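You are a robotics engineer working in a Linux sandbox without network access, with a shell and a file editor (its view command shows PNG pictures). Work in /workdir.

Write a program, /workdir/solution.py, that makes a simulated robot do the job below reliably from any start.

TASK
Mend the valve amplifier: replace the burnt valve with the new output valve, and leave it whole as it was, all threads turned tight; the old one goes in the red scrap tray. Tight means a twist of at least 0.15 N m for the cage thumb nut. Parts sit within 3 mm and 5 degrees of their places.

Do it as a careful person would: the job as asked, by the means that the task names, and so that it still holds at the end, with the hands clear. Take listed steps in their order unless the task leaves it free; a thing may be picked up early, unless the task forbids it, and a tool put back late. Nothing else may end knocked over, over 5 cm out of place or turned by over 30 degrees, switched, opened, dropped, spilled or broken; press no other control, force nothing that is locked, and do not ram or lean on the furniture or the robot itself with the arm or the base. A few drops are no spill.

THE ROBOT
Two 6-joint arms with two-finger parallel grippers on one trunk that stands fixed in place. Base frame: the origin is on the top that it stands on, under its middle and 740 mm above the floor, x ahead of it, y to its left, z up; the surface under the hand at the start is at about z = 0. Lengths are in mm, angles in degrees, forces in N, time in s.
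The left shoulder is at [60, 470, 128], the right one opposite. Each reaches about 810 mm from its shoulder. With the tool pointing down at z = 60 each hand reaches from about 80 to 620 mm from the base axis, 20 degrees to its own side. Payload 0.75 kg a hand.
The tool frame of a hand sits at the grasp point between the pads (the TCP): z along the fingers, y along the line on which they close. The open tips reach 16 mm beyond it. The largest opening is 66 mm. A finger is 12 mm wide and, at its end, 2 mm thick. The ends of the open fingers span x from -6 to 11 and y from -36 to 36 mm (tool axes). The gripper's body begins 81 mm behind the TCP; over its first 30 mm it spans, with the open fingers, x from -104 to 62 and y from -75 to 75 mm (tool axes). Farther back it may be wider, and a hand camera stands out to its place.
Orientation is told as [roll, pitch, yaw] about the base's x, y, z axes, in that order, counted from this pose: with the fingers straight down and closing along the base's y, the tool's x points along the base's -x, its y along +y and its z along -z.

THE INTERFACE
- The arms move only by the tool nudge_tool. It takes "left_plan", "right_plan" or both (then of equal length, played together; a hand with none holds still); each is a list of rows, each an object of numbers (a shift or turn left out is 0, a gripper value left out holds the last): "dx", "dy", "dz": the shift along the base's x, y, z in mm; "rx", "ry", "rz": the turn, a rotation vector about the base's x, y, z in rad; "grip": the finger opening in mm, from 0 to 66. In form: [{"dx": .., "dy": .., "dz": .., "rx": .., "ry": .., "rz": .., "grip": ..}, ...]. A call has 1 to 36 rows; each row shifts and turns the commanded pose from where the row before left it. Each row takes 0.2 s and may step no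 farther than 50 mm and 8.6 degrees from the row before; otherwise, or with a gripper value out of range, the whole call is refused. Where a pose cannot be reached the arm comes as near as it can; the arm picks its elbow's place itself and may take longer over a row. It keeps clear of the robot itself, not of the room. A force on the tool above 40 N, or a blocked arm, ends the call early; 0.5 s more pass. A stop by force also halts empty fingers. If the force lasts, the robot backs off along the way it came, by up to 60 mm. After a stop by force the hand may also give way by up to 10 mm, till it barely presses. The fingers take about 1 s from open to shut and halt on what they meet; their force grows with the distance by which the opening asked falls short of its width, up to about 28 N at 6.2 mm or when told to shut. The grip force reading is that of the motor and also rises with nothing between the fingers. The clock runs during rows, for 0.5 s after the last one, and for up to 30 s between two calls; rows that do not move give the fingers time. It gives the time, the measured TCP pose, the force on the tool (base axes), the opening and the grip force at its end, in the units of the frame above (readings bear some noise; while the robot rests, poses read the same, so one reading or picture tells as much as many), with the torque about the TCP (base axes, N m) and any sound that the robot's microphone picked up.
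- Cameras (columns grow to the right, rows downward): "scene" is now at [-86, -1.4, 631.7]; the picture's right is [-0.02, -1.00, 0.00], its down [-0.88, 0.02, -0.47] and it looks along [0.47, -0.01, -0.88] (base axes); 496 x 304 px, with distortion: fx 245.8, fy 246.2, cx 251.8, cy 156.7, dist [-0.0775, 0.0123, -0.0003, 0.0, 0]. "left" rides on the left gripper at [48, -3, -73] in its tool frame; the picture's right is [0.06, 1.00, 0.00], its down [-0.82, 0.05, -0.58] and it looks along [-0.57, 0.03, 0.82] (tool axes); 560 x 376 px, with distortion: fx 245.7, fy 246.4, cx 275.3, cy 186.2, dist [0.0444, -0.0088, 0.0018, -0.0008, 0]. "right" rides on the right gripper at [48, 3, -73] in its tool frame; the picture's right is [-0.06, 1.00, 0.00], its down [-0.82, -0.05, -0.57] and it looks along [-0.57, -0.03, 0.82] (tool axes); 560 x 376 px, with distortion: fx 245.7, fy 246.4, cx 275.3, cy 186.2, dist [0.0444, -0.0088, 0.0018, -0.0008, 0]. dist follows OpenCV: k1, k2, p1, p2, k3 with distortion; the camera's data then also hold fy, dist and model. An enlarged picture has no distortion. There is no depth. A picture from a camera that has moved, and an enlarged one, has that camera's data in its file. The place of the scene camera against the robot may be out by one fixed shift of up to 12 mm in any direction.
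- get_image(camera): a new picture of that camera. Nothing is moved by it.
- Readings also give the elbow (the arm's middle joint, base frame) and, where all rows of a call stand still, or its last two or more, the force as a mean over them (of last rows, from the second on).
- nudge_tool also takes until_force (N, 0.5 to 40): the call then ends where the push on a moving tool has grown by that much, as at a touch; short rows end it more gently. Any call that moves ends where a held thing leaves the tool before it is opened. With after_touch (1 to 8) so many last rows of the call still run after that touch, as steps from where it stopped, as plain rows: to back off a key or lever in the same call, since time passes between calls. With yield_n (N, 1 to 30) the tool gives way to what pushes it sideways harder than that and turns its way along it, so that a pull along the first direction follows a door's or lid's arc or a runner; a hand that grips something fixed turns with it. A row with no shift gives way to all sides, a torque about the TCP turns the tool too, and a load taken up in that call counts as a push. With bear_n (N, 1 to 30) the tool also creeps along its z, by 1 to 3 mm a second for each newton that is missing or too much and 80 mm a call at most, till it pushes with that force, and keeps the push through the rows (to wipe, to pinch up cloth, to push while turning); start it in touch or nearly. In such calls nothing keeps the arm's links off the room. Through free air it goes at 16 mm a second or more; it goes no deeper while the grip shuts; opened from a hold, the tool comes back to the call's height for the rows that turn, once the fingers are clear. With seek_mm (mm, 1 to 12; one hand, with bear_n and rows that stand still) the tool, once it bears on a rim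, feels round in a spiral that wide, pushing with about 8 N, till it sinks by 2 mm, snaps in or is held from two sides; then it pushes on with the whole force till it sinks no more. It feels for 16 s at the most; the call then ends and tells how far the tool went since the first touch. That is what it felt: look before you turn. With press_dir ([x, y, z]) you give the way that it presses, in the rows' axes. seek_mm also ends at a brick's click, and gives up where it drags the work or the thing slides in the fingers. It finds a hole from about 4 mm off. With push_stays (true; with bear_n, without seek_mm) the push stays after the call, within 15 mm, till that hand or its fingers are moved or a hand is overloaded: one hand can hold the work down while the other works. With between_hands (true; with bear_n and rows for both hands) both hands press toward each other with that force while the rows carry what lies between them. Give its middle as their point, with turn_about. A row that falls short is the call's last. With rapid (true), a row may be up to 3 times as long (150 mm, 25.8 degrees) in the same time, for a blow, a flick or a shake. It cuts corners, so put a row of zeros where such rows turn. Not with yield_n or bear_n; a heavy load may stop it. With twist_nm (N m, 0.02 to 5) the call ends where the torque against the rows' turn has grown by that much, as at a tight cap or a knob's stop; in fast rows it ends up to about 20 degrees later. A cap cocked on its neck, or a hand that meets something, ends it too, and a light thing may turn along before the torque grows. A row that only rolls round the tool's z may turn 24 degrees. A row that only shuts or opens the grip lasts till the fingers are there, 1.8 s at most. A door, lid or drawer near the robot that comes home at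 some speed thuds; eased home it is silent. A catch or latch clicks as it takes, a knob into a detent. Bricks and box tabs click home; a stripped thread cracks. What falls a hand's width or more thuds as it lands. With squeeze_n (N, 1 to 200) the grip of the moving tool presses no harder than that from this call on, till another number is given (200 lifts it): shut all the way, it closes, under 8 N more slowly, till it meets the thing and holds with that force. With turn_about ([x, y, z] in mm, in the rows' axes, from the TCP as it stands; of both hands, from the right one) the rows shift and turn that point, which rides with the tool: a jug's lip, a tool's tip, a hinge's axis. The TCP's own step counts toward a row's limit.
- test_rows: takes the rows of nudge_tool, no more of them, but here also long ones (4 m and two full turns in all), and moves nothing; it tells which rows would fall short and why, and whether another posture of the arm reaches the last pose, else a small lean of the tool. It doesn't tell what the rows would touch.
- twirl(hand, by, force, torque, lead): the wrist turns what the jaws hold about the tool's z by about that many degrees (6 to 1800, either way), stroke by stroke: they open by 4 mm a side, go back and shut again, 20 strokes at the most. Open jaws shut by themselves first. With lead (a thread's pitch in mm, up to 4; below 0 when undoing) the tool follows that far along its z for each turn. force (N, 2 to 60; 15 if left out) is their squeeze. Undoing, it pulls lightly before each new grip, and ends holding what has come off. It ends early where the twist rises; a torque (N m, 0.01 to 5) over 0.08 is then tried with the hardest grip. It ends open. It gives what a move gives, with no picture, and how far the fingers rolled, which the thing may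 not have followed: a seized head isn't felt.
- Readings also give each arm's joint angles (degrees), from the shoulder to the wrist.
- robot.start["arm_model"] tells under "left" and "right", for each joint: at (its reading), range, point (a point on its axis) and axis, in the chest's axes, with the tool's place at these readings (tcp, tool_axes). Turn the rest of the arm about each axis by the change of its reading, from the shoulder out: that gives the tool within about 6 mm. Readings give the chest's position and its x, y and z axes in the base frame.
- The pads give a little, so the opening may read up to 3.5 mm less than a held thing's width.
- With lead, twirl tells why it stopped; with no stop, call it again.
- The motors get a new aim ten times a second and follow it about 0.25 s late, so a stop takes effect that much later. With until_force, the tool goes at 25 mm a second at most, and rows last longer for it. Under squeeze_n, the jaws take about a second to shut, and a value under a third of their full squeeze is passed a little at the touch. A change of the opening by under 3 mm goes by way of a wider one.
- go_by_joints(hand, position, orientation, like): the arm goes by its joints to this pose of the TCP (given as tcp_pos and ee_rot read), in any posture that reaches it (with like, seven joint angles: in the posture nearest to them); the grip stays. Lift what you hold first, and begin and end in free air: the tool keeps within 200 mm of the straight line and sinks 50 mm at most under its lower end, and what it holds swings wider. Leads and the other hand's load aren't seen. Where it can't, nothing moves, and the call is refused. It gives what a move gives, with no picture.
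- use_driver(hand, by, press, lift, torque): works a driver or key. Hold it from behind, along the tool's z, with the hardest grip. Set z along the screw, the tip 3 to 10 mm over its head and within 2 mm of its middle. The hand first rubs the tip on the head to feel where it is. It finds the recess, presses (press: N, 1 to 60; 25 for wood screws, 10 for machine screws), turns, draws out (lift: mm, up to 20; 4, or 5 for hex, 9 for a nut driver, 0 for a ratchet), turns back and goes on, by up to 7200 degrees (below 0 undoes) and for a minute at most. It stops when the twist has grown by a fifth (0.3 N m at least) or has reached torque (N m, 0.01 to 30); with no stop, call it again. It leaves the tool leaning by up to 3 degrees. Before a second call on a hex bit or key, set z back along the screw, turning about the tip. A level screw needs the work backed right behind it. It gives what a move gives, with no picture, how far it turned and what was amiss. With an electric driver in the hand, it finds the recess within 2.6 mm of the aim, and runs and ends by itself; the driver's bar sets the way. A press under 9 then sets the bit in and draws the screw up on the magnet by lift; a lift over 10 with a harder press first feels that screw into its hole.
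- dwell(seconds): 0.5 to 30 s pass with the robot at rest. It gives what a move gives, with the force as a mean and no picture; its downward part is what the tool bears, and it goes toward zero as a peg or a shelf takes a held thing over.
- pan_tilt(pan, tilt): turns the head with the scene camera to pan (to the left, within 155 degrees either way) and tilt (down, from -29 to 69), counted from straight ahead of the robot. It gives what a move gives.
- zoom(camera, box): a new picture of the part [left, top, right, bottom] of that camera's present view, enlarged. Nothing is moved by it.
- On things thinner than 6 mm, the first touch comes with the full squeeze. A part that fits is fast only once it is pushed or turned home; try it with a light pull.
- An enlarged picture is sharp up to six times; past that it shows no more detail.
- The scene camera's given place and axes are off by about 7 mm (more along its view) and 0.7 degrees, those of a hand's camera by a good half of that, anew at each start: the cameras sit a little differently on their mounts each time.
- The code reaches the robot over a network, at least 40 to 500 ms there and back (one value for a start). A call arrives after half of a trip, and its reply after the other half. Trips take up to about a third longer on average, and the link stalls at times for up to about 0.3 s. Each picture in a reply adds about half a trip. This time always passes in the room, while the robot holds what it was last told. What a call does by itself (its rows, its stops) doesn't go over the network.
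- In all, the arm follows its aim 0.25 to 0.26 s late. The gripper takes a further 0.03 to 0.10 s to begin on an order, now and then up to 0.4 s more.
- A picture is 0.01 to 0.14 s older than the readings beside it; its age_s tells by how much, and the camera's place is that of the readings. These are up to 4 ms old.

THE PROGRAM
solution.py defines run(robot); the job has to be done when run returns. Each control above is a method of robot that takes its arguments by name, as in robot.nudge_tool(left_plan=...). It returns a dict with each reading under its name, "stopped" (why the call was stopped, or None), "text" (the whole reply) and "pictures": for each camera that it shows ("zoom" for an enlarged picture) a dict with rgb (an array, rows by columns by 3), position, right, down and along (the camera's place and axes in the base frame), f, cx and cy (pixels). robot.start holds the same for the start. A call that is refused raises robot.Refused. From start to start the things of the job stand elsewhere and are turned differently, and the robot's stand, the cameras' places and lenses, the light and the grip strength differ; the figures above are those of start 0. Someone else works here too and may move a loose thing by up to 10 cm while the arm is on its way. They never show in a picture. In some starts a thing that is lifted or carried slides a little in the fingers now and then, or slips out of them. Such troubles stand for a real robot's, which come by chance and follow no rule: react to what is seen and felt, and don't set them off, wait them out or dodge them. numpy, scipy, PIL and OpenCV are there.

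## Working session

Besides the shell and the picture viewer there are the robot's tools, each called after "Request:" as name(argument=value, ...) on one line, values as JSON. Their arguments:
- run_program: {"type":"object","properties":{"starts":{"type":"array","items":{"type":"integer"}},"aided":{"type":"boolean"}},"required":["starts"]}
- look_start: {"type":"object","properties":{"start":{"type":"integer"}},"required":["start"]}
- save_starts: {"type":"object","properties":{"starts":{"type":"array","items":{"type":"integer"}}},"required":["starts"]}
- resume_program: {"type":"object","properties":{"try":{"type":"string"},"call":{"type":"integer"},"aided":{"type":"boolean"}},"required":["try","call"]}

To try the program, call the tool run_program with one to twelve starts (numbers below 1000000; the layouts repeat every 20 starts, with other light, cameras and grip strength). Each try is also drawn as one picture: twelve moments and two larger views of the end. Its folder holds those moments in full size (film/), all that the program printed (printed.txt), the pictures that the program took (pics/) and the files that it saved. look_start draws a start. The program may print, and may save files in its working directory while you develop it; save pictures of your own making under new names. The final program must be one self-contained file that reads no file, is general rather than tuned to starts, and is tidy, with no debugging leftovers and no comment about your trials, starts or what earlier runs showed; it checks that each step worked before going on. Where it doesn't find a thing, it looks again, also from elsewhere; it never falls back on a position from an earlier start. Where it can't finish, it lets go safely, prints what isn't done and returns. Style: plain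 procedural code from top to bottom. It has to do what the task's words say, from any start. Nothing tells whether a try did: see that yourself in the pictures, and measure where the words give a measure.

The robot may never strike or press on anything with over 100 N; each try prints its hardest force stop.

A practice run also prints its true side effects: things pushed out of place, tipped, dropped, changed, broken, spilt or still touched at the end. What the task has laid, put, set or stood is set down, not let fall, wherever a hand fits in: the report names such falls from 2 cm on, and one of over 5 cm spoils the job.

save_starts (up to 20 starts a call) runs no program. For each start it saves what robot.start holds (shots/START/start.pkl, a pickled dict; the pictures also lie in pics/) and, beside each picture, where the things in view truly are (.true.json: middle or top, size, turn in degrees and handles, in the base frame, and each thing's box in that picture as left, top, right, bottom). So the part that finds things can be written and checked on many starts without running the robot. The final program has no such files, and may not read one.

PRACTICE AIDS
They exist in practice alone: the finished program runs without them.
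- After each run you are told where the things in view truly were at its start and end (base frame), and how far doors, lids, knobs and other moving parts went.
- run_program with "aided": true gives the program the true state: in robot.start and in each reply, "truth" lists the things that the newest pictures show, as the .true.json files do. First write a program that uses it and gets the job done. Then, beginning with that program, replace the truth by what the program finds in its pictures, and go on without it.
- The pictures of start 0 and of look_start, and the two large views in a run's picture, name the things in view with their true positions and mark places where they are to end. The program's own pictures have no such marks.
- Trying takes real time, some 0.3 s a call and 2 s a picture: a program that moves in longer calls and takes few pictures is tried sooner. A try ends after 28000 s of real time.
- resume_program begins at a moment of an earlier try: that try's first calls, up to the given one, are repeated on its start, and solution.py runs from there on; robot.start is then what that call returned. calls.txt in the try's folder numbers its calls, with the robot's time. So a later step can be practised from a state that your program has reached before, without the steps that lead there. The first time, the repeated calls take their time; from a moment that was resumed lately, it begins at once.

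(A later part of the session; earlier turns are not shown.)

```bash
cd /workdir; cat dev/p4_see.py dev/dbg.py dev/off.py dev/f1.py
```

```text
# ---------------------------------------------------------------- finding things

CELL = 4.
TABLE = lattice(np.arange(-440, 240, CELL), span(700, CELL), 0).reshape(170, -1, 3)
AMP_HULLS = [corners(box) for box in AMP_BOXES + ((-52, -36, -135, 10, 12, 42), (-16, 16, -70, 70, DECK, 143))]


def scene_view():
    """A picture of the scene camera, placed in the amplifier's frame."""
    return placed(make_view(call('get_image', camera='scene')['pictures']['scene']), S['scene_fix'])


def enlarged(view, point, radius, hand=None):
    """A new picture of the part of the view that lies within the radius of the point."""
    size = np.array(view['hidden'].shape[::-1])
    half = size / size[1] * min(view['f'][1] * radius / np.linalg.norm(point - view['T'][:3, 3]), size[1] / 2)
    middle = np.clip(project(view, point), half, size - half)
    reply = call('zoom', camera=hand or 'scene', box=np.r_[middle - half, middle + half].tolist())
    return dict(make_view(reply['pictures']['zoom']), T=view['T'])


def find_amp():
    """Sets the amplifier's frame from the scene camera."""
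    view, T0 = scene_view(), inv(S['amp']) @ frame((250, 0, 0))
    doubt = spread(10, (1, 1, 4))
    steps = lattice(span(175, 7), span(280, 7), 0, 0, 0, span(24, 6) * DEG)
    for _, x in best_steps(view, amp_shape, T0, steps, T0[:3, 3], (20, 20, 1, 1, 1, .3), 4):
        T = fit([view], amp_shape, shifted(T0, x), doubt, reaches=(3, 2, 2))['T']
        close = enlarged(view, put(T, (50, 0, 70)), 125)
        found = fit([close], amp_shape, T, doubt)
        dbg_fit('amp', [close], amp_shape, found)
        if found['score'] > 0.5:
            level = frame(found['T'][:3, 3] * [1, 1, 0], turn(UP * yaw_of(found['T']) * DEG))
            S['amp'], S['scene_fix'] = S['amp'] @ level, inv(found['T']) @ S['scene_fix']
            S['at'] = {name: T if mounted(name) else inv(level) @ T for name, T in S['at'].items()}
            return True
    return False


def tints(view):
    """Maps of the picture's colours. The table's own colour is the commonest one round the amplifier."""
    rgb = cv2.GaussianBlur(view['rgb'].astype(np.float32), (0, 0), 0.7) + 8
    r, g, b = np.moveaxis(rgb, 2, 0)
    hue = np.dstack([np.log(r / g), np.log(b / g), np.log(g)])
    uv = project(view, lattice(np.arange(-180, 120, 12), span(420, 12), 0))
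    seen = in_sight(view, uv)
    off = hue - np.median(sample(hue, uv[seen] if seen.any() else uv), 0)
    table = (np.hypot(off[..., 0], off[..., 1]) < 0.13) & (off[..., 2] > -0.9) & (off[..., 2] < 0.6)
    red, brown = (r > 2 * g) & (r > 2 * b), (r > 1.3 * g) & (g > 1.15 * b)
    return dict(table=table, tray=red, nut=(g > 1.55 * b) & (r > g) & (r < 1.65 * g),
                valve=~(table | red | brown), cage=~table & (off[..., 2] < -0.5))


def from_above(view, image, z):
    """The image as a map of the level z, and where that map is known."""
    uv = project(view, TABLE + z * UP)
    known = in_sight(view, uv)
    return sample(image.astype(np.float32), uv) * known, known


def without_known(view, but=None, amp=True):
    view = dict(view)
    hulls = [put(T, kind(name)['hull']) for name, T in S['at'].items() if name != but and name not in S['lost']]
    for P in hulls + AMP_HULLS * amp:
        hide(view, P, 3)
    return view


def map_table(view):
    """Notes how far each place on the table is from things that have no model here, and from the table's edge."""
    free = from_above(view, tints(view)['table'] | without_known(view)['hidden'], 0)[0] > 0.5
    free = cv2.morphologyEx(free.astype(np.uint8), cv2.MORPH_CLOSE, np.ones((3, 3)))
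    S['clutter'] = cv2.distanceTransform(np.pad(free, 1), cv2.DIST_L2, 3)[1:-1, 1:-1] * CELL
    dbg_map(S['clutter'])


def clutter_distance(P):
    if S['clutter'] is None:
        return np.full(P.shape[:-1], 1e3)
    i = np.clip(np.round((P[..., :2] - TABLE[0, 0, :2]) / CELL).astype(int), 0, np.array(TABLE.shape[:2]) - 1)
    return S['clutter'][i[..., 0], i[..., 1]]


def likely_spots(view, name):
    """Places on the table and on the amplifier's deck where the colours suggest the thing."""
    size = np.ptp(kind(name)['hull'], axis=0).mean() / CELL
    colours, base, spots = tints(view), put(S['amp'], TABLE), []
    from_shoulder = np.hypot(base[..., 0] - 60, np.abs(base[..., 1]) - 470)
    round_about = cv2.GaussianBlur(from_above(view, colours['table'], 0)[0], (0, 0), 1.3 * size)
    possible = (from_shoulder > 130) & (np.hypot(base[..., 0], base[..., 1]) > 55) & (base[..., 0] > -85)
    possible &= round_about > 0.15
    on_deck = (TABLE[..., 0] > -36) & (TABLE[..., 0] < 132) & (np.abs(TABLE[..., 1]) < 150)
    for level, allowed in ((0, possible & ~on_deck & (TABLE[..., 0] < 190)), (DECK, on_deck)):
        seen = from_above(without_known(view, name, amp=not level), colours[name.split()[-1]],
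                          level + 0.7 * middle_of(name)[2])[0]
        merit = cv2.GaussianBlur(seen, (0, 0), size / 3) - 1.5 * cv2.GaussianBlur(seen, (0, 0), size)
        merit *= allowed
        for _ in range(6):
            best = np.unravel_index(merit.argmax(), merit.shape)
            if merit[best] > 0.06:
                spots.append((merit[best] - level / 400, TABLE[best] + level * UP))
            merit[np.linalg.norm(TABLE - TABLE[best], axis=2) < 45] = 0
    return [spot for _, spot in sorted(spots, key=lambda s: -s[0])]


def resting(name, spot, tilt=0., azimuth=0.):
    """Pose of a thing that rests on a level surface with its middle over the spot."""
    R = turn(UP * azimuth * DEG) @ turn((0, tilt * DEG, 0))
    return frame(spot - (R @ middle_of(name)) * [1, 1, 0] - (kind(name)['hull'] @ R[2]).min() * UP, R)


def tilt_of(T):
    return np.degrees(np.arccos(np.clip(T[2, 2], -1, 1)))


def doubt_for(name, T, mm, degrees):
    """A spread of poses, in which a round thing keeps its turn about its own axis."""
    keep = np.eye(6)
    keep[3:, 3:] -= is_round(name) * np.outer(T[:3, 2], T[:3, 2])
    return keep @ spread(np.array(mm), degrees) @ keep


def looks_like(view, name, T):
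    """Whether the colours at this pose are those of the thing."""
    middle = np.broadcast_to(middle_of(name), kind(name)['hull'].shape)
    uv = project(view, put(T, np.vstack([middle + k * (kind(name)['hull'] - middle) for k in (.3, .6, .8)])))
    uv = uv[in_sight(view, uv)]
    return len(uv) > 5 and sample(tints(view)[name.split()[-1]].astype(np.float32), uv).mean() > 0.3


def recognise(view, name, spot, reach, fine):
    """The best fit of the thing, in any way that it can rest, within that reach of the spot."""
    shape, maps, guesses = kind(name)['shape'], edge_maps(view), []
    for tilt in kind(name)['tilts']:
        turns = not is_round(name) or tilt % 180 > 0
        steps = lattice(span(reach, fine), span(reach, fine), 0, 0, 0, span(10 * turns, 10) * DEG)
        found = []
        for azimuth in (0,) if not turns else range(0, 360, 30) if is_round(name) else range(-90, 90, 30):
            T = resting(name, spot, tilt, azimuth)
            found += [(merit, shifted(T, x, spot)) for merit, x in best_steps(view, shape, T, steps, spot, 6, 2, maps)]
        guesses += [T for _, T in sorted(found, key=lambda f: -f[0])[:3]]
    fits = [fit([view], shape, T, doubt_for(name, T, (4, 4, 1), (1, 1, 8)), put(T, middle_of(name))) for T in guesses]
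    return max(fits, key=lambda f: f['count'] * (f['score'] - 0.4))


def search(view, name, hand=None):
    """Looks for the thing in the view: where it was, and wherever else it seems to be."""
    size = np.linalg.norm(np.ptp(kind(name)['hull'], axis=0))
    spots = likely_spots(view, name)
    if name in S['at']:
        spots.sort(key=lambda spot: np.linalg.norm((spot - S['at'][name][:3, 3])[:2]) > size / 2)
    for spot in spots[:7]:
        close = enlarged(view, spot + middle_of(name) / 2, 0.45 * size + 45, hand)
        found = recognise(without_known(close, name, amp=False), name, spot, 14 + size / 6, 1.5 + size / 120)
        dbg_fit(f'{name} at {spot}', [close], kind(name)['shape'], found)
        if found['score'] > 0.5 and found['count'] > 40 and looks_like(close, name, found['T']):
            S['at'][name] = found['T']
            S['lost'].discard(name)
            return True
    return False


def sight(hand, view, name, reach=0.):
    """Corrects the pose of a thing that lies before the hand. Tells whether it is there."""
    T, shape, view = S['at'][name], kind(name)['shape'], placed(view, tool(hand))
    middle, starts = put(T, middle_of(name)), [np.zeros(6)]
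    if reach:
        steps = lattice(span(reach, 1.5), span(reach, 1.5), span(4, 4), 0, 0, span(0 if is_round(name) else 4, 2) * DEG)
        starts += [x for _, x in best_steps(view, shape, T, steps, middle, (5, 5, 20, 1, 1, 1), 3)]
    doubt = doubt_for(name, T, (8, 8, 3), (1, 1, 6))
    found = max((fit([view], shape, T, doubt, middle, (6, 4, 3, 2, 2), x) for x in starts), key=lambda f: f['score'])
    dbg_fit('sight ' + name, [view], shape, found)
    if found['score'] < 0.45 or found['count'] < 20:
        return False
    S['at'][name] = found['T']
    return True


def check_hold(hand, view):
    """Measures how the held thing sits between the fingers."""
    H = S[hand]
    name, T = H['held'], H['hold']
    shape, pad = kind(name)['shape'], np.array(kind(name)['pad'], float)
    doubt = doubt_for(name, T, (3, 0.5, 4), (1, 8, 1))
    found = fit([view], shape, T, doubt, pad, (6, 4, 3, 2, 2))
    if found['score'] < 0.7:
        steps = lattice(span(9, 1), 0, np.arange(-6, 17, 1.5), 0, span(24, 2) * DEG, 0)
        found = max([found] + [fit([view], shape, T, doubt, pad, (6, 4, 3, 2, 2), x) for _, x in
                               best_steps(view, shape, T, steps, pad, (3, 3, 4, 1, .1, 1), 4)], key=lambda f: f['score'])
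    dbg_fit('hold ' + name, [view], shape, found)
    if found['score'] > 0.45:
        H['hold'] = found['T']
    return found['score'] > 0.45


def find_stripe(view, T):
    """The pose T of a valve, turned about its axis so that it has its white stripe where the view shows it; or None."""
    a, eye = np.arange(360) * DEG, put(inv(T), view['T'][:3, 3])
    normal = np.c_[-np.cos(a), -np.sin(a), 0 * a]
    uv = project(view, put(T, 16.2 * normal[:, None] + np.linspace(19, 29, 6)[:, None] * UP))
    facing = (normal @ eye - 16.2 > 0.25 * (np.hypot(eye[0], eye[1]) - 16.2)) & in_sight(view, uv).all(1)
    bright = np.median(sample(view['rgb'].astype(np.float32).mean(2), uv), 1) + 10
    inner, before, after = (np.mean([np.roll(bright, k) for k in ks], 0)
                            for ks in (range(-6, 7), range(10, 16), range(-15, -9)))
    merit = np.where(facing, inner / np.maximum(before, after), 0)
    best = merit.argmax()
    dbg('stripe', best, merit[best], inner[best], facing.sum())
    if merit[best] < 1.6:
        return None
    weight = np.maximum(np.roll(bright, 11 - best)[:23] - (before[best] + after[best] + inner[best]) / 3, 0)
    return T @ frame(R=turn(UP * (best + weight @ np.arange(-11, 12) / weight.sum()) * DEG))

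# ---- development helpers
import pickle, os
np.set_printoptions(precision=2,suppress=True,linewidth=220)
POSES={}; LOG=[]; OUT=[]; NCALL=[0]
def dbg(*a):
    OUT.append(f'[{NCALL[0]}] '+' '.join(f'{x:.2f}' if isinstance(x,(float,np.floating)) else str(x) for x in a))
    open('dbg.txt','a').write(OUT[-1]+'\n')
def overlay(view,T,shape,s=1):
    o=cv2.resize(np.ascontiguousarray(view['rgb'][:,:,::-1]),None,fx=s,fy=s,interpolation=cv2.INTER_CUBIC)
    hid=cv2.resize(view['hidden'].astype(np.uint8),None,fx=s,fy=s,interpolation=cv2.INTER_NEAREST)
    o[cv2.morphologyEx(hid,cv2.MORPH_GRADIENT,np.ones((2,2)))>0]=(255,0,255)
    if shape:
        E=shape(put(inv(T),view['T'][:3,3])); uv=project(view,put(T,E[:,:3]))
        for u in uv[in_sight(view,uv)]:
            x,y=((u+.5)*s).astype(int); o[max(y-1,0):y+1,max(x-1,0):x+1]=(0,255,0)
    return o
def dbg_fit(tag,views,shape,f):
    dbg(tag,'score',f['score'],'n',f['count'],'x',f['x'][:3],f['x'][3:]/DEG)
    for i,v in enumerate(views): cv2.imwrite(f"f{NCALL[0]:04d}_{'_'.join(tag.split(' at ')[0].split())}{i}.jpg",overlay(v,f['T'],shape))
def extra(r):
    return ' / '.join(l for l in r['text'].split('\n') if not l.startswith(('left_','right_','chest','head pan','time:','taken')) and 'joints allow' not in l and 'stops so far' not in l and 'f, cx and cy' not in l)
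_call=call
def call(name,**a):
    keep_state(); r=_call(name,**a); NCALL[0]+=1
    LOG.append((name,a,r))
    if r['pictures']: POSES[NCALL[0]]={h:tool(h) for h in SIDE}
    e=extra(r)
    if e or r['stopped']: dbg('   >>',name,e,'| STOPPED',r['stopped'])
    return r
def pose_str(T):
    R=T[:3,:3]@FINGERS_DOWN if T[2,2]<0 else T[:3,:3]
    y=yaw_of(T); tilt=Rot.from_matrix(R@turn(-UP*y*DEG)).as_rotvec()/DEG
    return f'{T[:3,3]} tilt {tilt[:2]} yaw {y:.1f}'
def show(h,tag=''):
    r=S['now']; dbg(tag,h,'t',r['time'],pose_str(tool(h)),'F',r[h+'_force'],'T',r[h+'_ft_torque'],'gap',gap(h),'gf',r[h+'_grip_force'],'q6',r[h+'_joint angles'][6])
def truth(name):
    for n,a,r in LOG[::-1]+[(0,0,S['robot'].start)]:
        t=[x for x in r.get('truth',[]) if x['name']==name and 'centre' in x]
        if t: return t
STATES={}
def keep_state():
    STATES[NCALL[0]]=pickle.dumps({k:(v if k!='now' else {a:b for a,b in v.items() if a not in('pictures','truth')}) for k,v in S.items() if k!='robot'})
def restore(robot,n,blob):
    import base64
    S.clear(); S.update(pickle.loads(base64.b64decode(blob))); S['robot']=robot; NCALL[0]=n
    for h in SIDE: S[h].setdefault('bias',np.array([.6,.5,0]))
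def dump():
    keep_state(); pickle.dump(STATES,open('states.pkl','wb'))
    pickle.dump(LOG,open('log.pkl','wb')); pickle.dump(POSES,open('poses.pkl','wb'))
def tr(name): 
    t=truth(name) or []
    c=[x for x in S['robot'].start.get('truth',[]) if x['name']=='valve cage' and 'centre' in x]
    c=np.array(c[0]['centre'])*[1,1,0] if c else 0
    return [((np.array(x['centre'])-c).tolist(),x['yaw'],x['tilt']) for x in t]
def dbg_map(m): cv2.imwrite(f'map{NCALL[0]:04d}.jpg',np.clip(m[::-1,::-1]*3+60*(m[::-1,::-1]>0),0,255).astype(np.uint8))
RESUME=None
def devrun(robot,body):
    if RESUME: restore(robot,*RESUME)
    else: begin(robot)
    try: body()
    except Missed as e: dbg('MISSED',e); print('MISSED',e)
    finally: dump()
# offline helpers
import pickle,json,glob,sys,time
for f in sorted(glob.glob('/workdir/dev/p[0-9]_*.py')): exec(open(f).read())
np.set_printoptions(precision=2,suppress=True,linewidth=220)
def dbg(*a): print(*[f'{x:.2f}' if isinstance(x,(float,np.floating)) else x for x in a])
def dbg_fit(tag,views,shape,f): dbg(tag,'score',f['score'],'n',f['count'],'x',f['x'][:3],f['x'][3:]/DEG)
def loadv(f):
    f=f[:-4] if f.endswith('.png') else f
    p=json.load(open(f+'.json')); p['rgb']=cv2.imread(f+'.png')[:,:,::-1].copy(); return make_view(p)
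def overlay(view,T,shape,s=1):
    o=cv2.resize(np.ascontiguousarray(view['rgb'][:,:,::-1]),None,fx=s,fy=s,interpolation=cv2.INTER_CUBIC)
    if shape:
        E=shape(put(inv(T),view['T'][:3,3])); uv=project(view,put(T,E[:,:3]))
        for u in uv[in_sight(view,uv)]:
            x,y=((u+.5)*s).astype(int); o[max(y-1,0):y+1,max(x-1,0):x+1]=(0,255,0)
    return o
def tile(ims,cols,out='/tmp/m.png'):
    h=max(i.shape[0] for i in ims); w=max(i.shape[1] for i in ims); rows=-(-len(ims)//cols)
    o=np.zeros((rows*h,cols*w,3),np.uint8)
    for k,i in enumerate(ims): o[k//cols*h:k//cols*h+i.shape[0],k%cols*w:k%cols*w+i.shape[1]]=i if i.ndim==3 else i[...,None]
    cv2.imwrite(out,o)
def dbg_map(m): pass
def show(*a): pass
def body():
    get_ready()
    dbg('valve',pose_str(S['at']['new valve']),tr('output valve'),'tray',pose_str(S['at']['tray']),tr('scrap tray'))
    undo_nuts(); dbg(tr('cage thumb nut'))
    take_cage_off(); dbg(tr('valve cage'))
    scrap_burnt_valve(); dbg(tr('burnt valve'))
    fit_new_valve()
```

```bash
cd /workdir; cat dev/p5_job.py; ls runs; nproc; free -g
```

```text
# ---------------------------------------------------------------- picking up and setting down

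def stand_by(hand):
    """Takes the hand out to its side, where it hides nothing."""
    T = inv(S['amp']) @ upright((270, 340 * SIDE[hand], 260), -60 * SIDE[hand])
    if np.linalg.norm(between(tool(hand), T)[:3]) > 30:
        travel(hand, T)


def locate(name):
    """Finds a loose thing with the scene camera, or else with the hands' cameras."""
    for hand in SIDE:
        stand_by(hand)
    view = scene_view()
    found = search(view, name)
    map_table(view)
    for hand, (x, y, yaw) in itertools.product(SIDE, ((-60, 260, -100), (60, 260, -60), (-130, 220, -90))):
        T = upright((x, y * SIDE[hand], 200), yaw * SIDE[hand])
        if not found and not S[hand]['held'] and fits_at(hand, [T], 66, margin=20):
            travel(hand, T)
            close = look(hand)
            take_bearing(hand, close)
            found = search(placed(close, tool(hand)), name, hand)
            stand_by(hand)
            map_table(view)
    if not found:
        raise Missed(f'the {name} is nowhere to be seen')


def grasp(name, azimuth, pitch=0.):
    """Pose of the tool in the thing's frame: it closes across the thing's axis and leans about that line."""
    R = turn(UP * azimuth * DEG) @ turn((0, pitch * DEG, 0)) @ FINGERS_DOWN
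    return frame(kind(name)['grip'] * UP, R) @ frame(-np.array(kind(name)['pad']))


def backed(T, mm):
    return T @ frame((0, 0, -mm))


def lean_of(T):
    return 180 - tilt_of(T)


def can_pick(hand, name, G, lift=30.):
    T = S['at'][name] @ G
    return fits_at(hand, [T, backed(T, kind(name)['depth']), raised(T, lift)], kind(name)['wide'], [name],
                   1. if T[2, 3] < 30 else 4.)


def pick(hand, name, G):
    """Comes near the thing, makes sure of its place, and takes hold of it."""
    H, K = S[hand], kind(name)
    far = backed(S['at'][name] @ G, K['depth'] + 30)
    travel(hand, far if fits_at(hand, [far], K['wide'], margin=8) else backed(far, -30), K['wide'])
    for reach in (18, 0):
        view = look(hand)
        if not take_bearing(hand, view) and mounted(name):
            raise Missed('the amplifier is not where it was')
        if not mounted(name) and not sight(hand, view, name, reach):
            raise Missed(f'the {name} is not where it was')
        settle(hand, backed(S['at'][name] @ G, K['depth']), 1.5 if reach else 0.7)
    move(hand, S['at'][name] @ G, 6)
    settle(hand, S['at'][name] @ G, 1.2, 2)
    set_grip(hand, 0)
    show(hand, 'shut')
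    if abs(gap(hand) - K['width']) > 2.5:
        set_grip(hand, K['wide'])
        move(hand, backed(tool(hand), K['depth']))
        raise Missed(f'the fingers did not get the {name}')
    H['held'], H['hold'] = name, inv(tool(hand)) @ S['at'].pop(name)
    H['hold'][1, 3] -= put(H['hold'], K['grip'] * UP)[1]


def let_go(hand, T=None):
    """Opens the fingers and draws them back. T is where the thing now is, if that is known exactly."""
    H = S[hand]
    name, H['held'] = H['held'], None
    S['at'][name] = tool(hand) @ H['hold'] if T is None else T
    relax(hand)
    here = tool(hand)
    set_grip(hand, kind(name)['wide'])
    move(hand, backed(here, kind(name)['depth'] + 5), 7)


def over(hand, T, height):
    """Pose of the tool that has the held thing so high over the pose T."""
    return raised(T @ inv(S[hand]['hold']), height)


def line_up(hand, T, height, within):
    """Brings the held thing exactly over the pose T, as the hand's camera shows the two."""
    for _ in range(3):
        view = look(hand)
        take_bearing(hand, view)
        check_hold(hand, view)
        if np.linalg.norm(between(tool(hand), over(hand, T, height)) * [1, 1, 0.3, 50, 50, 30]) < 1.5 * within:
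            break
        settle(hand, over(hand, T, height), within)


def set_down(hand, T):
    travel(hand, over(hand, T, 20))
    line_up(hand, T, 12, 2)
    touch_down(hand, over(hand, T, 0), 8)
    let_go(hand)


def free_spots(name, near):
    """Places on the table with room for the thing, upright; the near and roomy ones first."""
    spots = TABLE[::3, ::3].reshape(-1, 3)
    spots = spots[np.linalg.norm(spots - near, axis=1) < 330]
    foot = kind(name)['hull'][::2] * [1, 1, 0] + 10 * UP
    space = room(spots[:, None] + foot, obstacles('left', ())).min(1)
    cost = np.linalg.norm(spots - near, axis=1) - 2 * np.minimum(space, 50)
    return [spots[k] for k in np.argsort(cost) if space[k] > 18][:300]


def park(hand, near):
    """Sets the held thing down upright on a free place of the table."""
    name = S[hand]['held']
    for spot in free_spots(name, np.r_[near, 0]):
        T = frame(spot)
        if fits_at(hand, [over(hand, T, 0), over(hand, T, 70)], kind(name)['wide'], margin=5):
            return set_down(hand, T)
    raise Missed(f'there is no room for the {name}')


# ---------------------------------------------------------------- the thumb nuts

STROKE, STROKES_A_TURN = 44., 8.6


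def nut_pose(hand, height):
    """Pose of the tool for the nut on its stud, so high over its seat. The fingers have room there for a stroke."""
    return raised(SEATS[hand + ' nut'], height) @ grasp('nut', -90 * SIDE[hand])


def strokes(heights, way, n, push=0.):
    """Each hand turns its nut by n strokes, loose for way 1 and tight for way -1, and ends holding it."""
    plans, middles = {}, {}
    for hand, height in heights.items():
        middles[hand] = q = solve(hand, nut_pose(hand, height), S[hand]['q'])
        half = ROLL * way * SIDE[hand] * STROKE / 2 * DEG
        free, pressed = (aims_for(hand, q, push=p)[0] for p in (0, push))
        here = np.r_[free[:5], S[hand]['q'][5]]
        plans[hand] = [(here, None)]
        for _ in range(n):
            plans[hand] += [(here, 29), (free - half, None), (free - half, None), (free - half, 0)]
            plans[hand] += [(pressed - half, None)] * (push > 0) + [(pressed + half, None), (free + half, None)]
            here = free + half
    play(plans)
    for hand, q in middles.items():
        S[hand]['sag'][1:3] += 0.3 * np.clip(q - S[hand]['q'], -.3 * DEG, .3 * DEG)[1:3] * (push == 0)
        show(hand, f'strokes {heights[hand]:.1f}')


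def comes_free(hand):
    """Pulls lightly on what the fingers hold, and tells whether it rose."""
    here = tool(hand)
    move(hand, raised(here, 4), 2, push=-7)
    show(hand, 'pulled')
    if tool(hand)[2, 3] > here[2, 3] + 4:
        return True
    move(hand, here, push=0)
    return False


def go_to_nut(hand):
    T = nut_pose(hand, 0)
    travel(hand, raised(T, 60), 29)
    for height in (26, 24):
        if not take_bearing(hand, look(hand)) and height == 26:
            raise Missed('the amplifier is not where it was')
        settle(hand, raised(T, height))
    move(hand, T, 6)
    settle(hand, T, 1, 2)


def undo_nuts():
    for hand in SIDE:
        go_to_nut(hand)
    for done in range(0, 51, 3):
        strokes({hand: done / STROKES_A_TURN for hand in SIDE}, 1, 3)
    for hand, s in SIDE.items():
        H, name = S[hand], hand + ' nut'
        for _ in range(15):
            if comes_free(hand):
                break
            strokes({hand: 6.3}, 1, 3)
        else:
            raise Missed(f'the {name} does not come off')
        H['held'], H['hold'] = name, inv(grasp(name, -90 * s))
        del S['at'][name]
        try:
            move(hand, raised(tool(hand), 10))
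            park(hand, (-30, 200 * s))
        except Missed as trouble:
            dbg('TROUBLE', trouble)
            if H['held']:
                raise
        stand_by(hand)


# ---------------------------------------------------------------- the cage

def take_cage_off():
    map_table(scene_view())
    pick('left', 'cage', grasp('cage', -90))
    move('left', raised(tool('left'), 16), 3, push=0)
    move('left', over('left', SEATS['cage'], 30), 5, push=0)
    move('left', over('left', SEATS['cage'], 104), 10)
    park('left', (60, 320))


# ---------------------------------------------------------------- the valves

def tray_poses(hand):
    """Ways to lay the held valve in the tray: its pose when its tip meets the floor, and its pose when it lies."""
    tray, hold = S['at']['tray'], S[hand]['hold']
    across = hold[1, :3] * [1, 1, 0] / np.hypot(hold[1, 0], hold[1, 1])
    own = np.array([across, np.cross(UP, across), UP])
    ways = []
    for lean, end, side, shift in itertools.product(range(70, 20, -10), (1, -1), (1, -1), (0, -12)):
        R, flat = (tray[:3, :3] @ turn((-end * a * DEG, 0, 0)) @ np.diag([side, side, 1]) @ own for a in (lean, 90))
        foot = put(tray, (shift, -end * 40, 4))
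        first = frame(foot - (KINDS['valve']['hull'] @ R[2]).min() * UP, R)
        last = shifted(first, np.r_[(flat - R) @ (66 * UP) * [1, 1, 0] + (20 - put(first, 66 * UP)[2]) * UP, 0, 0, 0])
        ways.append((90 - lean + 1.2 * max(0, lean_of(first @ inv(hold)) - 25), first, last))
    return [way[1:] for way in sorted(ways, key=lambda way: way[0])]


def scrap_burnt_valve():
    name, hand = 'burnt valve', 'right'
    locate('tray')
    for pitch, azimuth in itertools.product((0, 8, -8, 16, -16, 24, -24, 32, -32), (90, -90)):
        G = grasp(name, azimuth, pitch)
        if can_pick(hand, name, G, 45):
            break
    else:
        raise Missed('the burnt valve is out of reach')
    dbg('burnt grasp', pitch, azimuth)
    pick(hand, name, G)
    here = tool(hand)
    for pull in (6, 11, 16, 22):
        move(hand, raised(here, 5), 2, push=-pull)
        show(hand, 'pull')
        if tool(hand)[2, 3] > here[2, 3] + 5:
            break
    else:
        let_go(hand, SEATS[name])
        raise Missed('the burnt valve does not come out')
    move(hand, raised(here, 32), 5)
    check_hold(hand, look(hand))
    for first, last in tray_poses(hand):
        if fits_at(hand, [over(hand, last, 0), over(hand, first, 0), over(hand, first, 45)], 36):
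            break
    else:
        raise Missed('there is no way into the tray')
    travel(hand, over(hand, first, 45))
    view = look(hand)
    take_bearing(hand, view)
    check_hold(hand, view)
    sight(hand, view, 'tray', 12)
    move(hand, over(hand, first, 4))
    set_grip(hand, 0, squeeze_n=9)
    start, step = over(hand, first, 0), between(first, last)
    for k in np.linspace(0, 1, 5):
        move(hand, shifted(start, step * [*[np.sin(k * np.pi / 2)] * 2, k, 0, 0, 0]), 4, push=1)
        show(hand, 'laying')
    look(hand)
    let_go(hand)
    set_grip(hand, 42, squeeze_n=200)


def turn_to_stripe(name):
    """Finds which way the white stripe of a standing valve faces, from one side after the other."""
    view = scene_view()
    T = find_stripe(enlarged(view, put(S['at'][name], 40 * UP), 65), S['at'][name])
    eye = put(inv(S['at'][name]), view['T'][:3, 3])
    for side in np.degrees(np.arctan2(eye[1], eye[0])) + np.array([120, -120, 180, 60, -60, 0]):
        if T is not None:
            break
        for pitch, hand in itertools.product((0, -15, 15, -30), SIDE):
            spy = S['at'][name] @ backed(grasp(name, side + 180, pitch), 50) @ frame((22, 0, 0))
            if fits_at(hand, [spy], 66, margin=12):
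                stand_by(OTHER[hand])
                travel(hand, spy, 66)
                view = look(hand)
                take_bearing(hand, view)
                if not sight(hand, view, name, 18):
                    raise Missed(f'the {name} is not where it was')
                close = enlarged(placed(view, tool(hand)), put(S['at'][name], 25 * UP), 30, hand)
                T = find_stripe(close, S['at'][name])
                break
    if T is None:
        raise Missed('the white stripe is not to be seen')
    S['at'][name] = T


def fit_new_valve():
    name, seat = 'new valve', SEATS['new valve']
    locate(name)
    turn_to_stripe(name)
    dbg('valve', pose_str(S['at'][name]), tr('output valve'))
    hands = sorted(SIDE, key=lambda h: -SIDE[h] * put(S['amp'], S['at'][name][:3, 3])[1])
    azimuths = sorted(range(-180, 180, 15), key=lambda a: abs(abs(a) - 90))
    for pitch, hand, azimuth in itertools.product((0, 10, -10, 20, -20, 30, -30, 40, -40), hands, azimuths):
        G = grasp(name, azimuth, pitch)
        if (fits_at(hand, [seat @ G, raised(seat @ G, 40), backed(seat @ G, 42)], 42, margin=4)
                and can_pick(hand, name, G, 90)):
            break
    else:
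        raise Missed('no hand can take the new valve to its socket')
    dbg('new grasp', hand, pitch, azimuth)
    stand_by(OTHER[hand])
    pick(hand, name, G)
    move(hand, raised(tool(hand), 15))
    check_hold(hand, look(hand))
    travel(hand, over(hand, seat, 30))
    line_up(hand, seat, 18, 0.4)
    dbg(tr('output valve'))
    above = touch_down(hand, over(hand, seat, 0), -3, 15)
    look(hand)
    dbg(tr('output valve'))
    if above < 12:
        for push in (6, 12, 16):
            move(hand, over(hand, seat, 0), 3, push=push)
            show(hand, 'press')
            dbg(tr('output valve'))
    let_go(hand, seat)
    stand_by(hand)


def get_ready():
    call('pan_tilt', pan=0, tilt=62)
    for hand, s in SIDE.items():
        q = posture(hand, upright((270, 340 * s, 290), -60 * s))
        call('go_by_joints', hand=hand, position=[270, 340 * s, 290], orientation=[0, 0, -60 * s],
             like=np.insert(q / DEG, 2, 0).tolist())
        S[hand]['aim'] = q
        set_grip(hand, 66)
    if not find_amp():
        raise Missed('the amplifier is not to be seen')
    for name in ('tray', 'new valve'):
        locate(name)
    for hand, s in SIDE.items():
        calibrate_camera(hand)
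        move(hand, upright((20, 150 * s, 250), -90 * s), 25)
        if not take_bearing(hand, look(hand), wide=True):
            raise Missed('the amplifier is not to be seen')
002_start1
003_start16
004_start0
005_start0
005_start8
006_start28
006_start7
006_start9
007_start0
008_start0
009_start0
010_start0
011_start0
012_start0
013_start0
014_start0
015_start0
016_start0
017_start18
017_start25
017_start3
017_start47
018_start0
018_start1
018_start13
018_start7
019_start0
2
               total        used        free      shared  buff/cache   available
Mem:               3           0           3           0           0           3
Swap:              0           0           0
```

```bash
cd /workdir; ls runs/018_start0 | head -20; cut -c1-230 runs/018_start0/dbg.txt | tail -120; cat shots/0/pics/*scene*.true.json | head -c 3500
```

```text
calls.txt
dbg.txt
f0008_amp0.jpg
f0010_tray0.jpg
f0012_new_valve0.jpg
f0015_bearing_left0.jpg
f0018_bearing_right0.jpg
f0020_bearing_left0.jpg
f0027_bearing_left0.jpg
f0036_bearing_right0.jpg
f0038_bearing_right0.jpg
f0062_bearing_left0.jpg
f0062_hold_left_nut0.jpg
f0064_bearing_left0.jpg
f0064_hold_left_nut0.jpg
f0080_bearing_right0.jpg
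f0080_hold_right_nut0.jpg
f0082_bearing_right0.jpg
f0082_hold_right_nut0.jpg
f0092_bearing_left0.jpg
[50] strokes 2.8 right t 134.30 [  -0.87 -120.15   84.26] tilt [0.02 0.13] yaw 111.6 F [2.0, 2.7, 1.7] T [0.18, -0.04, -0.1] gap 22.80 gf 28.10 q6 -48.70
[51] strokes 3.1 left t 142.70 [  0.48 120.63  85.  ] tilt [ 0.06 -0.13] yaw -68.2 F [-0.3, 0.8, -0.6] T [-0.18, 0.13, -0.13] gap 22.60 gf 28.40 q6 -13.50
[51] strokes 3.1 right t 142.70 [  -0.35 -120.63   84.76] tilt [-0.01  0.23] yaw 111.4 F [0.6, 0.2, 3.4] T [0.02, 0.13, -0.16] gap 22.30 gf 27.60 q6 -48.70
[52] strokes 3.5 left t 152.00 [  0.7  120.43  85.22] tilt [-0.15 -0.2 ] yaw -68.4 F [1.0, -1.8, 0.8] T [-0.02, 0.01, -0.1] gap 22.40 gf 28.10 q6 -13.70
[52] strokes 3.5 right t 152.00 [  -0.68 -119.85   84.96] tilt [0.06 0.06] yaw 111.4 F [-0.9, -0.8, 1.7] T [0.19, 0.13, -0.13] gap 22.50 gf 28.00 q6 -48.60
[53] strokes 3.8 left t 160.30 [  0.47 120.83  85.71] tilt [ 0.05 -0.13] yaw -68.3 F [1.3, 0.3, -0.6] T [0.02, 0.08, -0.14] gap 22.40 gf 28.30 q6 -13.60
[53] strokes 3.8 right t 160.30 [  -0.66 -120.04   85.18] tilt [0.12 0.18] yaw 111.5 F [1.3, 3.7, 2.1] T [0.05, 0.21, -0.16] gap 22.50 gf 27.80 q6 -48.80
[54] strokes 4.2 left t 169.30 [  0.26 120.83  86.31] tilt [ 0.06 -0.12] yaw -68.0 F [-0.6, 1.9, -0.3] T [-0.15, 0.11, -0.11] gap 22.30 gf 28.00 q6 -13.40
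[54] strokes 4.2 right t 169.30 [  -0.47 -120.84   85.54] tilt [-0.1   0.19] yaw 111.6 F [0.8, 2.8, 1.7] T [-0.04, 0.07, -0.15] gap 22.60 gf 28.10 q6 -48.90
[55] strokes 4.5 left t 177.60 [  0.04 121.33  86.6 ] tilt [ 0.23 -0.07] yaw -68.4 F [-0.7, 2.0, 0.7] T [-0.04, 0.06, -0.12] gap 22.30 gf 28.10 q6 -13.70
[55] strokes 4.5 right t 177.60 [  -0.48 -120.94   85.83] tilt [-0.07  0.11] yaw 111.4 F [0.7, 1.3, 2.9] T [0.01, 0.24, -0.09] gap 22.70 gf 28.20 q6 -48.70
[56] strokes 4.9 left t 186.00 [  0.14 121.71  86.91] tilt [0.3  0.06] yaw -68.2 F [1.5, -1.8, 2.0] T [0.18, 0.14, -0.1] gap 22.50 gf 28.00 q6 -13.60
[56] strokes 4.9 right t 186.00 [  -0.38 -120.83   86.13] tilt [-0.1   0.19] yaw 111.6 F [-0.3, -0.8, 1.4] T [0.08, -0.01, -0.09] gap 22.70 gf 28.00 q6 -48.90
[57] strokes 5.2 left t 194.60 [  0.03 121.71  87.31] tilt [0.29 0.05] yaw -68.6 F [-0.6, 3.2, 0.9] T [-0.12, 0.02, -0.1] gap 22.60 gf 28.30 q6 -14.00
[57] strokes 5.2 right t 194.60 [  -0.69 -120.44   86.54] tilt [-0.06  0.09] yaw 111.7 F [-0.9, -4.3, 0.4] T [0.13, -0.06, -0.09] gap 22.70 gf 27.70 q6 -48.90
[58] strokes 5.6 left t 202.80 [  0.35 120.81  87.74] tilt [ 0.02 -0.02] yaw -68.0 F [-1.1, 1.2, -0.3] T [-0.11, -0.1, -0.12] gap 22.60 gf 28.40 q6 -13.40
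[58] strokes 5.6 right t 202.80 [  -0.68 -120.54   86.75] tilt [0.03 0.14] yaw 111.5 F [0.7, 3.0, 2.2] T [-0.02, 0.13, -0.13] gap 22.70 gf 27.70 q6 -48.80
[59] pulled left t 204.50 [  2.22 119.56  96.42] tilt [-0.13 -0.56] yaw -68.2 F [-0.8, 0.2, -4.0] T [-0.1, 0.0, -0.04] gap 22.60 gf 28.50 q6 -13.40
[60] travel left [array([-15., 236.,  74.]), array([-32., 210.,  44.])] ends [11.44 20.  ] 14
[62] bearing left score 0.63 n 78 x [1.93 0.03 0.67] [-0.02 -0.01  0.1 ]
[62] hold left nut score 0.76 n 42 x [0.41 0.05 0.09] [ 0.02  1.93 -0.  ]
[63] settled left 1 [-0.66  0.02 -1.08  0.06  0.12 -0.02]
[64] bearing left score 0.52 n 82 x [0.34 0.56 0.49] [-0.03  0.02  0.06]
[64] hold left nut score 0.75 n 41 x [0.02 0.04 0.  ] [-0.    0.11  0.  ]
[69] touched left -3.00 [-0.82  1.07  0.59  0.25  0.1  -0.19] [-0.3, 1.3, 13.9]
[72] travel left [array([ 26., 301., 260.])] ends [ 16.96 136.13] 12
[74] pulled right t 229.70 [  -0.8  -120.56   86.73] tilt [ 0.02 -0.1 ] yaw 111.9 F [0.6, 1.3, -16.9] T [0.08, 0.07, 0.01] gap 22.70 gf 28.50 q6 -48.90
[76] strokes 6.3 right t 239.20 [  -0.49 -120.35   87.65] tilt [ 0.11 -0.05] yaw 111.7 F [1.1, 1.3, 1.8] T [-0.16, 0.07, -0.09] gap 22.70 gf 27.90 q6 -48.80
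[77] pulled right t 241.00 [   0.87 -118.45   94.69] tilt [ 0.5  -0.42] yaw 111.9 F [0.4, 0.5, -3.7] T [0.02, -0.07, -0.01] gap 22.70 gf 27.60 q6 -48.90
[78] travel right [array([   1., -118.,  101.]), array([ -68., -182.,  101.]), array([ -68., -182.,   44.])] ends [ 8.76 15.54] 13
[80] bearing right score 0.51 n 45 x [ 0.63 -0.85 -0.46] [-0.04 -0.01 -0.13]
[80] hold right nut score 0.85 n 44 x [ 1.09  0.06 -1.98] [ 0.02  2.26 -0.  ]
[81] settled right 1 [ 1.64 -1.03  0.5   0.04  0.01 -0.2 ]
[82] bearing right score 0.38 n 32 x [-0.02  0.01 -0.04] [-0.  0.  0.]
[82] hold right nut score 0.83 n 44 x [ 0.16  0.05 -0.33] [-0.    0.22  0.  ]
[85] touched right 0.00 [ 1.12 -0.81 -2.77  0.08 -0.05 -0.13] [-0.7, -0.3, 9.1]
[88] travel right [array([ -23., -280.,  154.]), array([  22., -379.,  260.])] ends [ 14.65 142.88] 16
[89] [([-31.0, 210.0, 10.0], -94.0, 0), ([-69.0, -182.0, 10.0], 7.0, 0)]
[90] travel left [array([  0.,   0., 206.])] ends [139.54  38.96] 15
[92] bearing left score 0.87 n 189 x [-1.77  0.34  0.11] [ 0.13 -0.17  0.06]
[93] settled left 1 [ 0.61  0.15  1.38 -0.18 -0.04  0.12]
[94] bearing left score 0.87 n 175 x [ 0.05 -0.13 -0.03] [ 0.03 -0.04  0.04]
[96] settled left 2 [ 0.01  0.42 -0.67  0.04  0.02  0.06]
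[97] settled left 0 [ 0.32 -0.25 -1.29  0.14 -0.06  0.09]
[98] shut left t 277.80 [ -0.23   0.44 150.18] tilt [-0.04  0.05] yaw -90.1 F [0.5, -3.0, 7.1] T [0.37, -0.1, 0.04] gap 53.50 gf 27.90 q6 -27.30
[101] travel left [array([ 32., 307., 234.]), array([ 64., 332., 114.])] ends [26.4  19.99] 34
[103] bearing left score 0.73 n 82 x [ 0.46 -0.9  -0.16] [ 0.14 -0.12  0.11]
[103] hold cage score 0.92 n 61 x [ 0.55  0.05 -0.24] [ 0.08 -0.08 -0.05]
[105] settled left 2 [ 0.02 -0.64  0.4   0.05 -0.21 -0.07]
[106] bearing left score 0.64 n 92 x [ 0.05 -0.06 -0.01] [-0.03  0.04  0.02]
[106] hold cage score 0.91 n 61 x [-0.18  0.01 -0.01] [ 0.08 -0.02 -0.  ]
[111] touched left -3.00 [-0.39  1.04  0.25 -0.    0.16  0.12] [-1.7, 0.1, 8.7]
[114] [([64.0, 331.0, 48.0], -90.0, 0)]
[114] travel left [array([ 26., 301., 260.])] ends [ 16.14 136.13] 9
[117] tray at [ 104. -284.    0.] score 0.80 n 120 x [-0.55 -1.02 -0.24] [0.65 0.2  0.48]
[117] burnt grasp 8 -90
[117] travel right [array([  0., -12., 196.])] ends [147.74  40.23] 40
[120] bearing right score 0.84 n 166 x [-0.32  1.03  0.89] [-0.24 -0.1   0.03]
[121] settled right 1 [-0.51  0.25 -0.77 -0.12 -0.15 -0.01]
[122] bearing right score 0.86 n 148 x [0.32 0.17 0.26] [-0.02  0.04  0.  ]
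[122] settled right 0 [-0.09  0.2  -0.35 -0.15 -0.05  0.04]
[123] settled right 0 [ 0.38 -0.16 -0.57  0.08  0.07  0.04]
[124] shut right t 332.20 [ -0.28  -2.64 128.36] tilt [ 7.83 -0.07] yaw -90.0 F [3.9, 8.4, 8.1] T [-0.1, 0.17, -0.03] gap 27.50 gf 28.10 q6 157.10
[125]    >> nudge_tool heard: pop | STOPPED None
[125] pull right t 334.00 [ -0.48  -2.34 135.39] tilt [ 7.93 -0.06] yaw -89.9 F [-1.4, -4.5, -3.7] T [-0.07, -0.04, 0.0] gap 27.50 gf 27.80 q6 157.10
[127] hold burnt valve score 0.66 n 82 x [-0.64 -0.16  0.49] [0.01 0.11 0.  ]
[127] travel right [array([-94., -71., 184.]), array([  92., -280.,  108.])] ends [21.72 23.67] 54
[130] bearing right score 0.65 n 183 x [ 0.05 -0.61  0.62] [ 0.16 -0.18  0.05]
[130] hold burnt valve score 0.64 n 85 x [-0.57 -0.1   0.62] [-0.11  0.51 -0.01]
[130] sight tray score 0.81 n 70 x [ 0.23 -1.28 -0.81] [-0.73  0.11 -0.5 ]
[133] laying right t 359.60 [  91.73 -281.81   62.91] tilt [33.47  0.19] yaw 90.6 F [0.4, 1.3, 5.1] T [0.0, 0.15, 0.04] gap 27.90 gf 9.20 q6 -99.20
[134] laying right t 361.60 [  92.32 -290.97   54.31] tilt [33.31 -0.04] yaw 90.4 F [1.3, 0.1, 5.7] T [0.05, 0.09, 0.01] gap 27.90 gf 9.70 q6 -102.10
[135] laying right t 363.40 [  93.22 -298.85   44.76] tilt [33.43  0.14] yaw 90.4 F [-0.3, 0.4, 5.0] T [0.11, 0.04, -0.15] gap 27.90 gf 9.70 q6 -105.10
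[136] laying right t 365.10 [  92.16 -303.53   34.42] tilt [33.44  0.23] yaw 90.5 F [0.0, 0.5, 4.1] T [0.06, 0.07, -0.12] gap 27.70 gf 9.30 q6 -108.30
[137] laying right t 366.80 [  91.97 -304.75   27.01] tilt [33.41  0.28] yaw 90.7 F [0.3, 0.4, 6.3] T [0.05, 0.13, 0.02] gap 27.70 gf 9.80 q6 -110.30
[142] [([91.0, -283.0, 19.0], -168.0, 92)]
[142] travel right [array([  22., -379.,  260.])] ends [ 16.79 142.88] 17
[145] new valve at [-112. -236.    0.] score 0.64 n 130 x [ 1.75 -1.25 -0.05] [-0.23 -0.38 -0.  ]
[147] stripe 308 0.97 46.59 146
[147] travel right [array([-122., -253.,  124.])] ends [143.65  36.58] 11
[149] bearing right score 0.77 n 129 x [ 1.56 -1.27  0.03] [ 0.07 -0.09 -0.11]
[149] sight new valve score 0.66 n 127 x [-0.33  2.4  -0.11] [-0.    0.47 -0.  ]
[150] stripe 80 0.97 44.85 131
[150] travel right [array([ -98., -224.,  124.])] ends [36.04 36.58] 27
[152] bearing right score 0.00 n 0 x [0. 0. 0.] [0. 0. 0.]
[152] sight new valve score 0.67 n 127 x [ 0.03 -0.97  0.32] [-0.08  0.21 -0.  ]
[153] stripe 231 1.98 86.77 130
[153] valve [-117.87 -231.6     0.16] tilt [-0.31  0.29] yaw -127.8 [([0.0, 54.0, 100.0], -90.0, 0), ([-117.0, -231.0, 43.0], 143.0, 0)]
[153] new grasp right 10 -90
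[153] travel right [array([-128., -222.,  139.])] ends [36.57 45.76] 15
[155] bearing right score 0.62 n 72 x [-0.26  0.22  0.03] [-0.    0.01  0.  ]
[155] sight new valve score 0.79 n 108 x [ 0.81 -0.44 -0.75] [ 0.09 -0.02 -0.  ]
[156] settled right 1 [-0.13 -0.15  0.16  0.09 -0.11 -0.16]
[157] bearing right score 0.54 n 46 x [ 0.06 -0.04  0.19] [-0.03  0.   -0.03]
[157] sight new valve score 0.77 n 132 x [-0.12  0.31  0.42] [ 0.2 -0.  -0. ]
[157] settled right 0 [ 0.07  0.42  1.32  0.28 -0.07 -0.16]
[159] settled right 1 [-0.88 -0.14  0.59 -0.09 -0.11 -0.07]
[160] shut right t 408.30 [-117.69 -229.5    73.17] tilt [-5.95 -7.61] yaw 142.4 F [-0.5, -2.0, 0.3] T [-0.05, 0.01, 0.0] gap 27.20 gf 28.50 q6 -58.30
[162] hold new valve score 0.60 n 80 x [-0.47  0.08  0.17] [-0.23  0.11 -0.04]
[162] travel right [array([-129., -115.,  125.]), array([ -0.,  -1., 161.])] ends [14.88 22.  ] 47
[165] bearing right score 0.88 n 125 x [-0.21  0.5   0.18] [ 0.06  0.09 -0.  ]
[165] hold new valve score 0.66 n 80 x [-0.17 -0.08  0.16] [-0.1   0.04 -0.02]
[171] settled right 5 [-0.32  1.3   3.83  0.41  0.1   0.04]
[172] bearing right score 0.84 n 103 x [ 0.42 -0.19  0.15] [-0.    0.04  0.01]
[172] hold new valve score 0.68 n 80 x [ 0.03 -0.12  0.07] [-0.14 -0.05 -0.02]
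[178] settled right 5 [ 0.1  -0.81  1.37 -0.14 -0.22  0.09]
[179] bearing right score 0.85 n 102 x [-0.03 -0.07 -0.07] [0.01 0.03 0.  ]
[179] hold new valve score 0.65 n 80 x [-0.05 -0.09  0.06] [-0.02 -0.05 -0.  ]
[185] settled right 5 [-0.32  0.27 -0.41  0.02  0.03  0.01]
[185] [([0.0, 54.0, 100.0], -90.0, 0), ([1.0, 0.0, 120.0], -89.0, 0)]
[195] touched right 1.50 [ 0.15  0.18 -2.62  0.02 -0.05 -0.08] [-1.7, -3.4, -3.4]
[196] [([0.0, 54.0, 100.0], -90.0, 0), ([0.0, 0.0, 105.0], -89.0, 0)]
[197]    >> nudge_tool heard: snap | STOPPED None
[197] press right t 465.80 [ -0.21  -1.93 128.98] tilt [9.58 0.7 ] yaw -89.8 F [2.8, 8.4, 11.1] T [-0.15, 0.05, 0.07] gap 27.20 gf 27.90 q6 156.10
[197] [([0.0, 54.0, 100.0], -90.0, 0), ([0.0, 0.0, 100.0], -89.0, 0)]
[198] press right t 467.10 [ -0.2   -1.83 129.1 ] tilt [9.68 0.7 ] yaw -89.8 F [-0.5, -0.7, 3.7] T [0.18, 0.04, 0.07] gap 27.20 gf 28.70 q6 156.10
[198] [([0.0, 54.0, 100.0], -90.0, 0), ([0.0, 0.0, 100.0], -89.0, 0)]
[199] press right t 468.40 [ -0.21  -1.83 129.08] tilt [9.58 0.7 ] yaw -89.8 F [-0.8, -1.1, 13.7] T [0.08, 0.17, 0.09] gap 27.20 gf 28.40 q6 156.20
[199] [([0.0, 54.0, 100.0], -90.0, 0), ([0.0, 0.0, 100.0], -89.0, 0)]
[202] travel right [array([  22., -379.,  260.])] ends [ 13.26 142.88] 40
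{"time_s": 0.0, "things": [{"name": "valve cage", "centre": [252.0, 50.0, 104.0], "size": [272.0, 54.0, 96.0], "yaw": -90.0, "tilt": 0, "foot_top_z": [56.0, 152.0], "box": [183, 119, 285, 159]}, {"name": "output valve", "centre": [252.0, 104.0, 100.0], "size": [32.0, 32.0, 86.0], "yaw": -90.0, "tilt": 0, "foot_top_z": [57.0, 143.0], "box": [206, 129, 219, 152]}, {"name": "output valve", "centre": [135.0, -181.0, 43.0], "size": [32.0, 32.0, 86.0], "yaw": 143.0, "tilt": 0, "foot_top_z": [0.0, 86.0], "box": [317, 179, 335, 199]}, {"name": "rectifier valve", "centre": [252.0, -4.0, 100.0], "size": [32.0, 32.0, 86.0], "yaw": -90.0, "tilt": 0, "foot_top_z": [57.0, 143.0], "box": [248, 127, 261, 151]}, {"name": "cage thumb nut", "centre": [252.0, 172.0, 68.0], "size": [24.0, 24.0, 19.0], "yaw": -90.0, "tilt": 0, "foot_top_z": [58.0, 77.0], "box": [182, 143, 192, 152]}, {"name": "cage thumb nut", "centre": [252.0, -72.0, 68.0], "size": [24.0, 24.0, 19.0], "yaw": -90.0, "tilt": 0, "foot_top_z": [58.0, 77.0], "box": [275, 140, 285, 149]}, {"name": "burnt valve", "centre": [252.0, 50.0, 100.0], "size": [32.0, 32.0, 86.0], "yaw": -90.0, "tilt": 0, "foot_top_z": [57.0, 143.0], "box": [226, 128, 240, 151]}, {"name": "red scrap tray", "top": [345.0, -225.0, 4.0], "size": [144.0, 94.0], "yaw": -90.0}, {"name": "amplifier chassis", "centre": [293.0, 50.0, 62.0], "size": [300.0, 184.0, 124.0], "yaw": -90.0, "tilt": 0, "foot_top_z": [0.0, 124.0], "box": [177, 99, 292, 172]}, {"name": "scrap tray", "centre": [345.0, -225.0, 17.0], "size": [150.0, 100.0, 34.0], "yaw": -90.0, "tilt": 0, "foot_top_z": [0.0, 34.0], "box": [300, 109, 355, 143]}, {"name": "valve holder", "centre": [235.0, -270.0, 10.0], "size": [52.0, 208.0, 20.0], "yaw": 0.0, "tilt": 0, "foot_top_z": [0.0, 20.0], "box": [310, 149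, 387, 170]}, {"name": "leaflet", "centre": [595.0, 81.0, 133.0], "size": [420.0, 193.0, 265.0], "yaw": -95.0, "tilt": 0, "foot_top_z": [0.0, 265.0], "box": [148, -11, 298, 97]}]}
```

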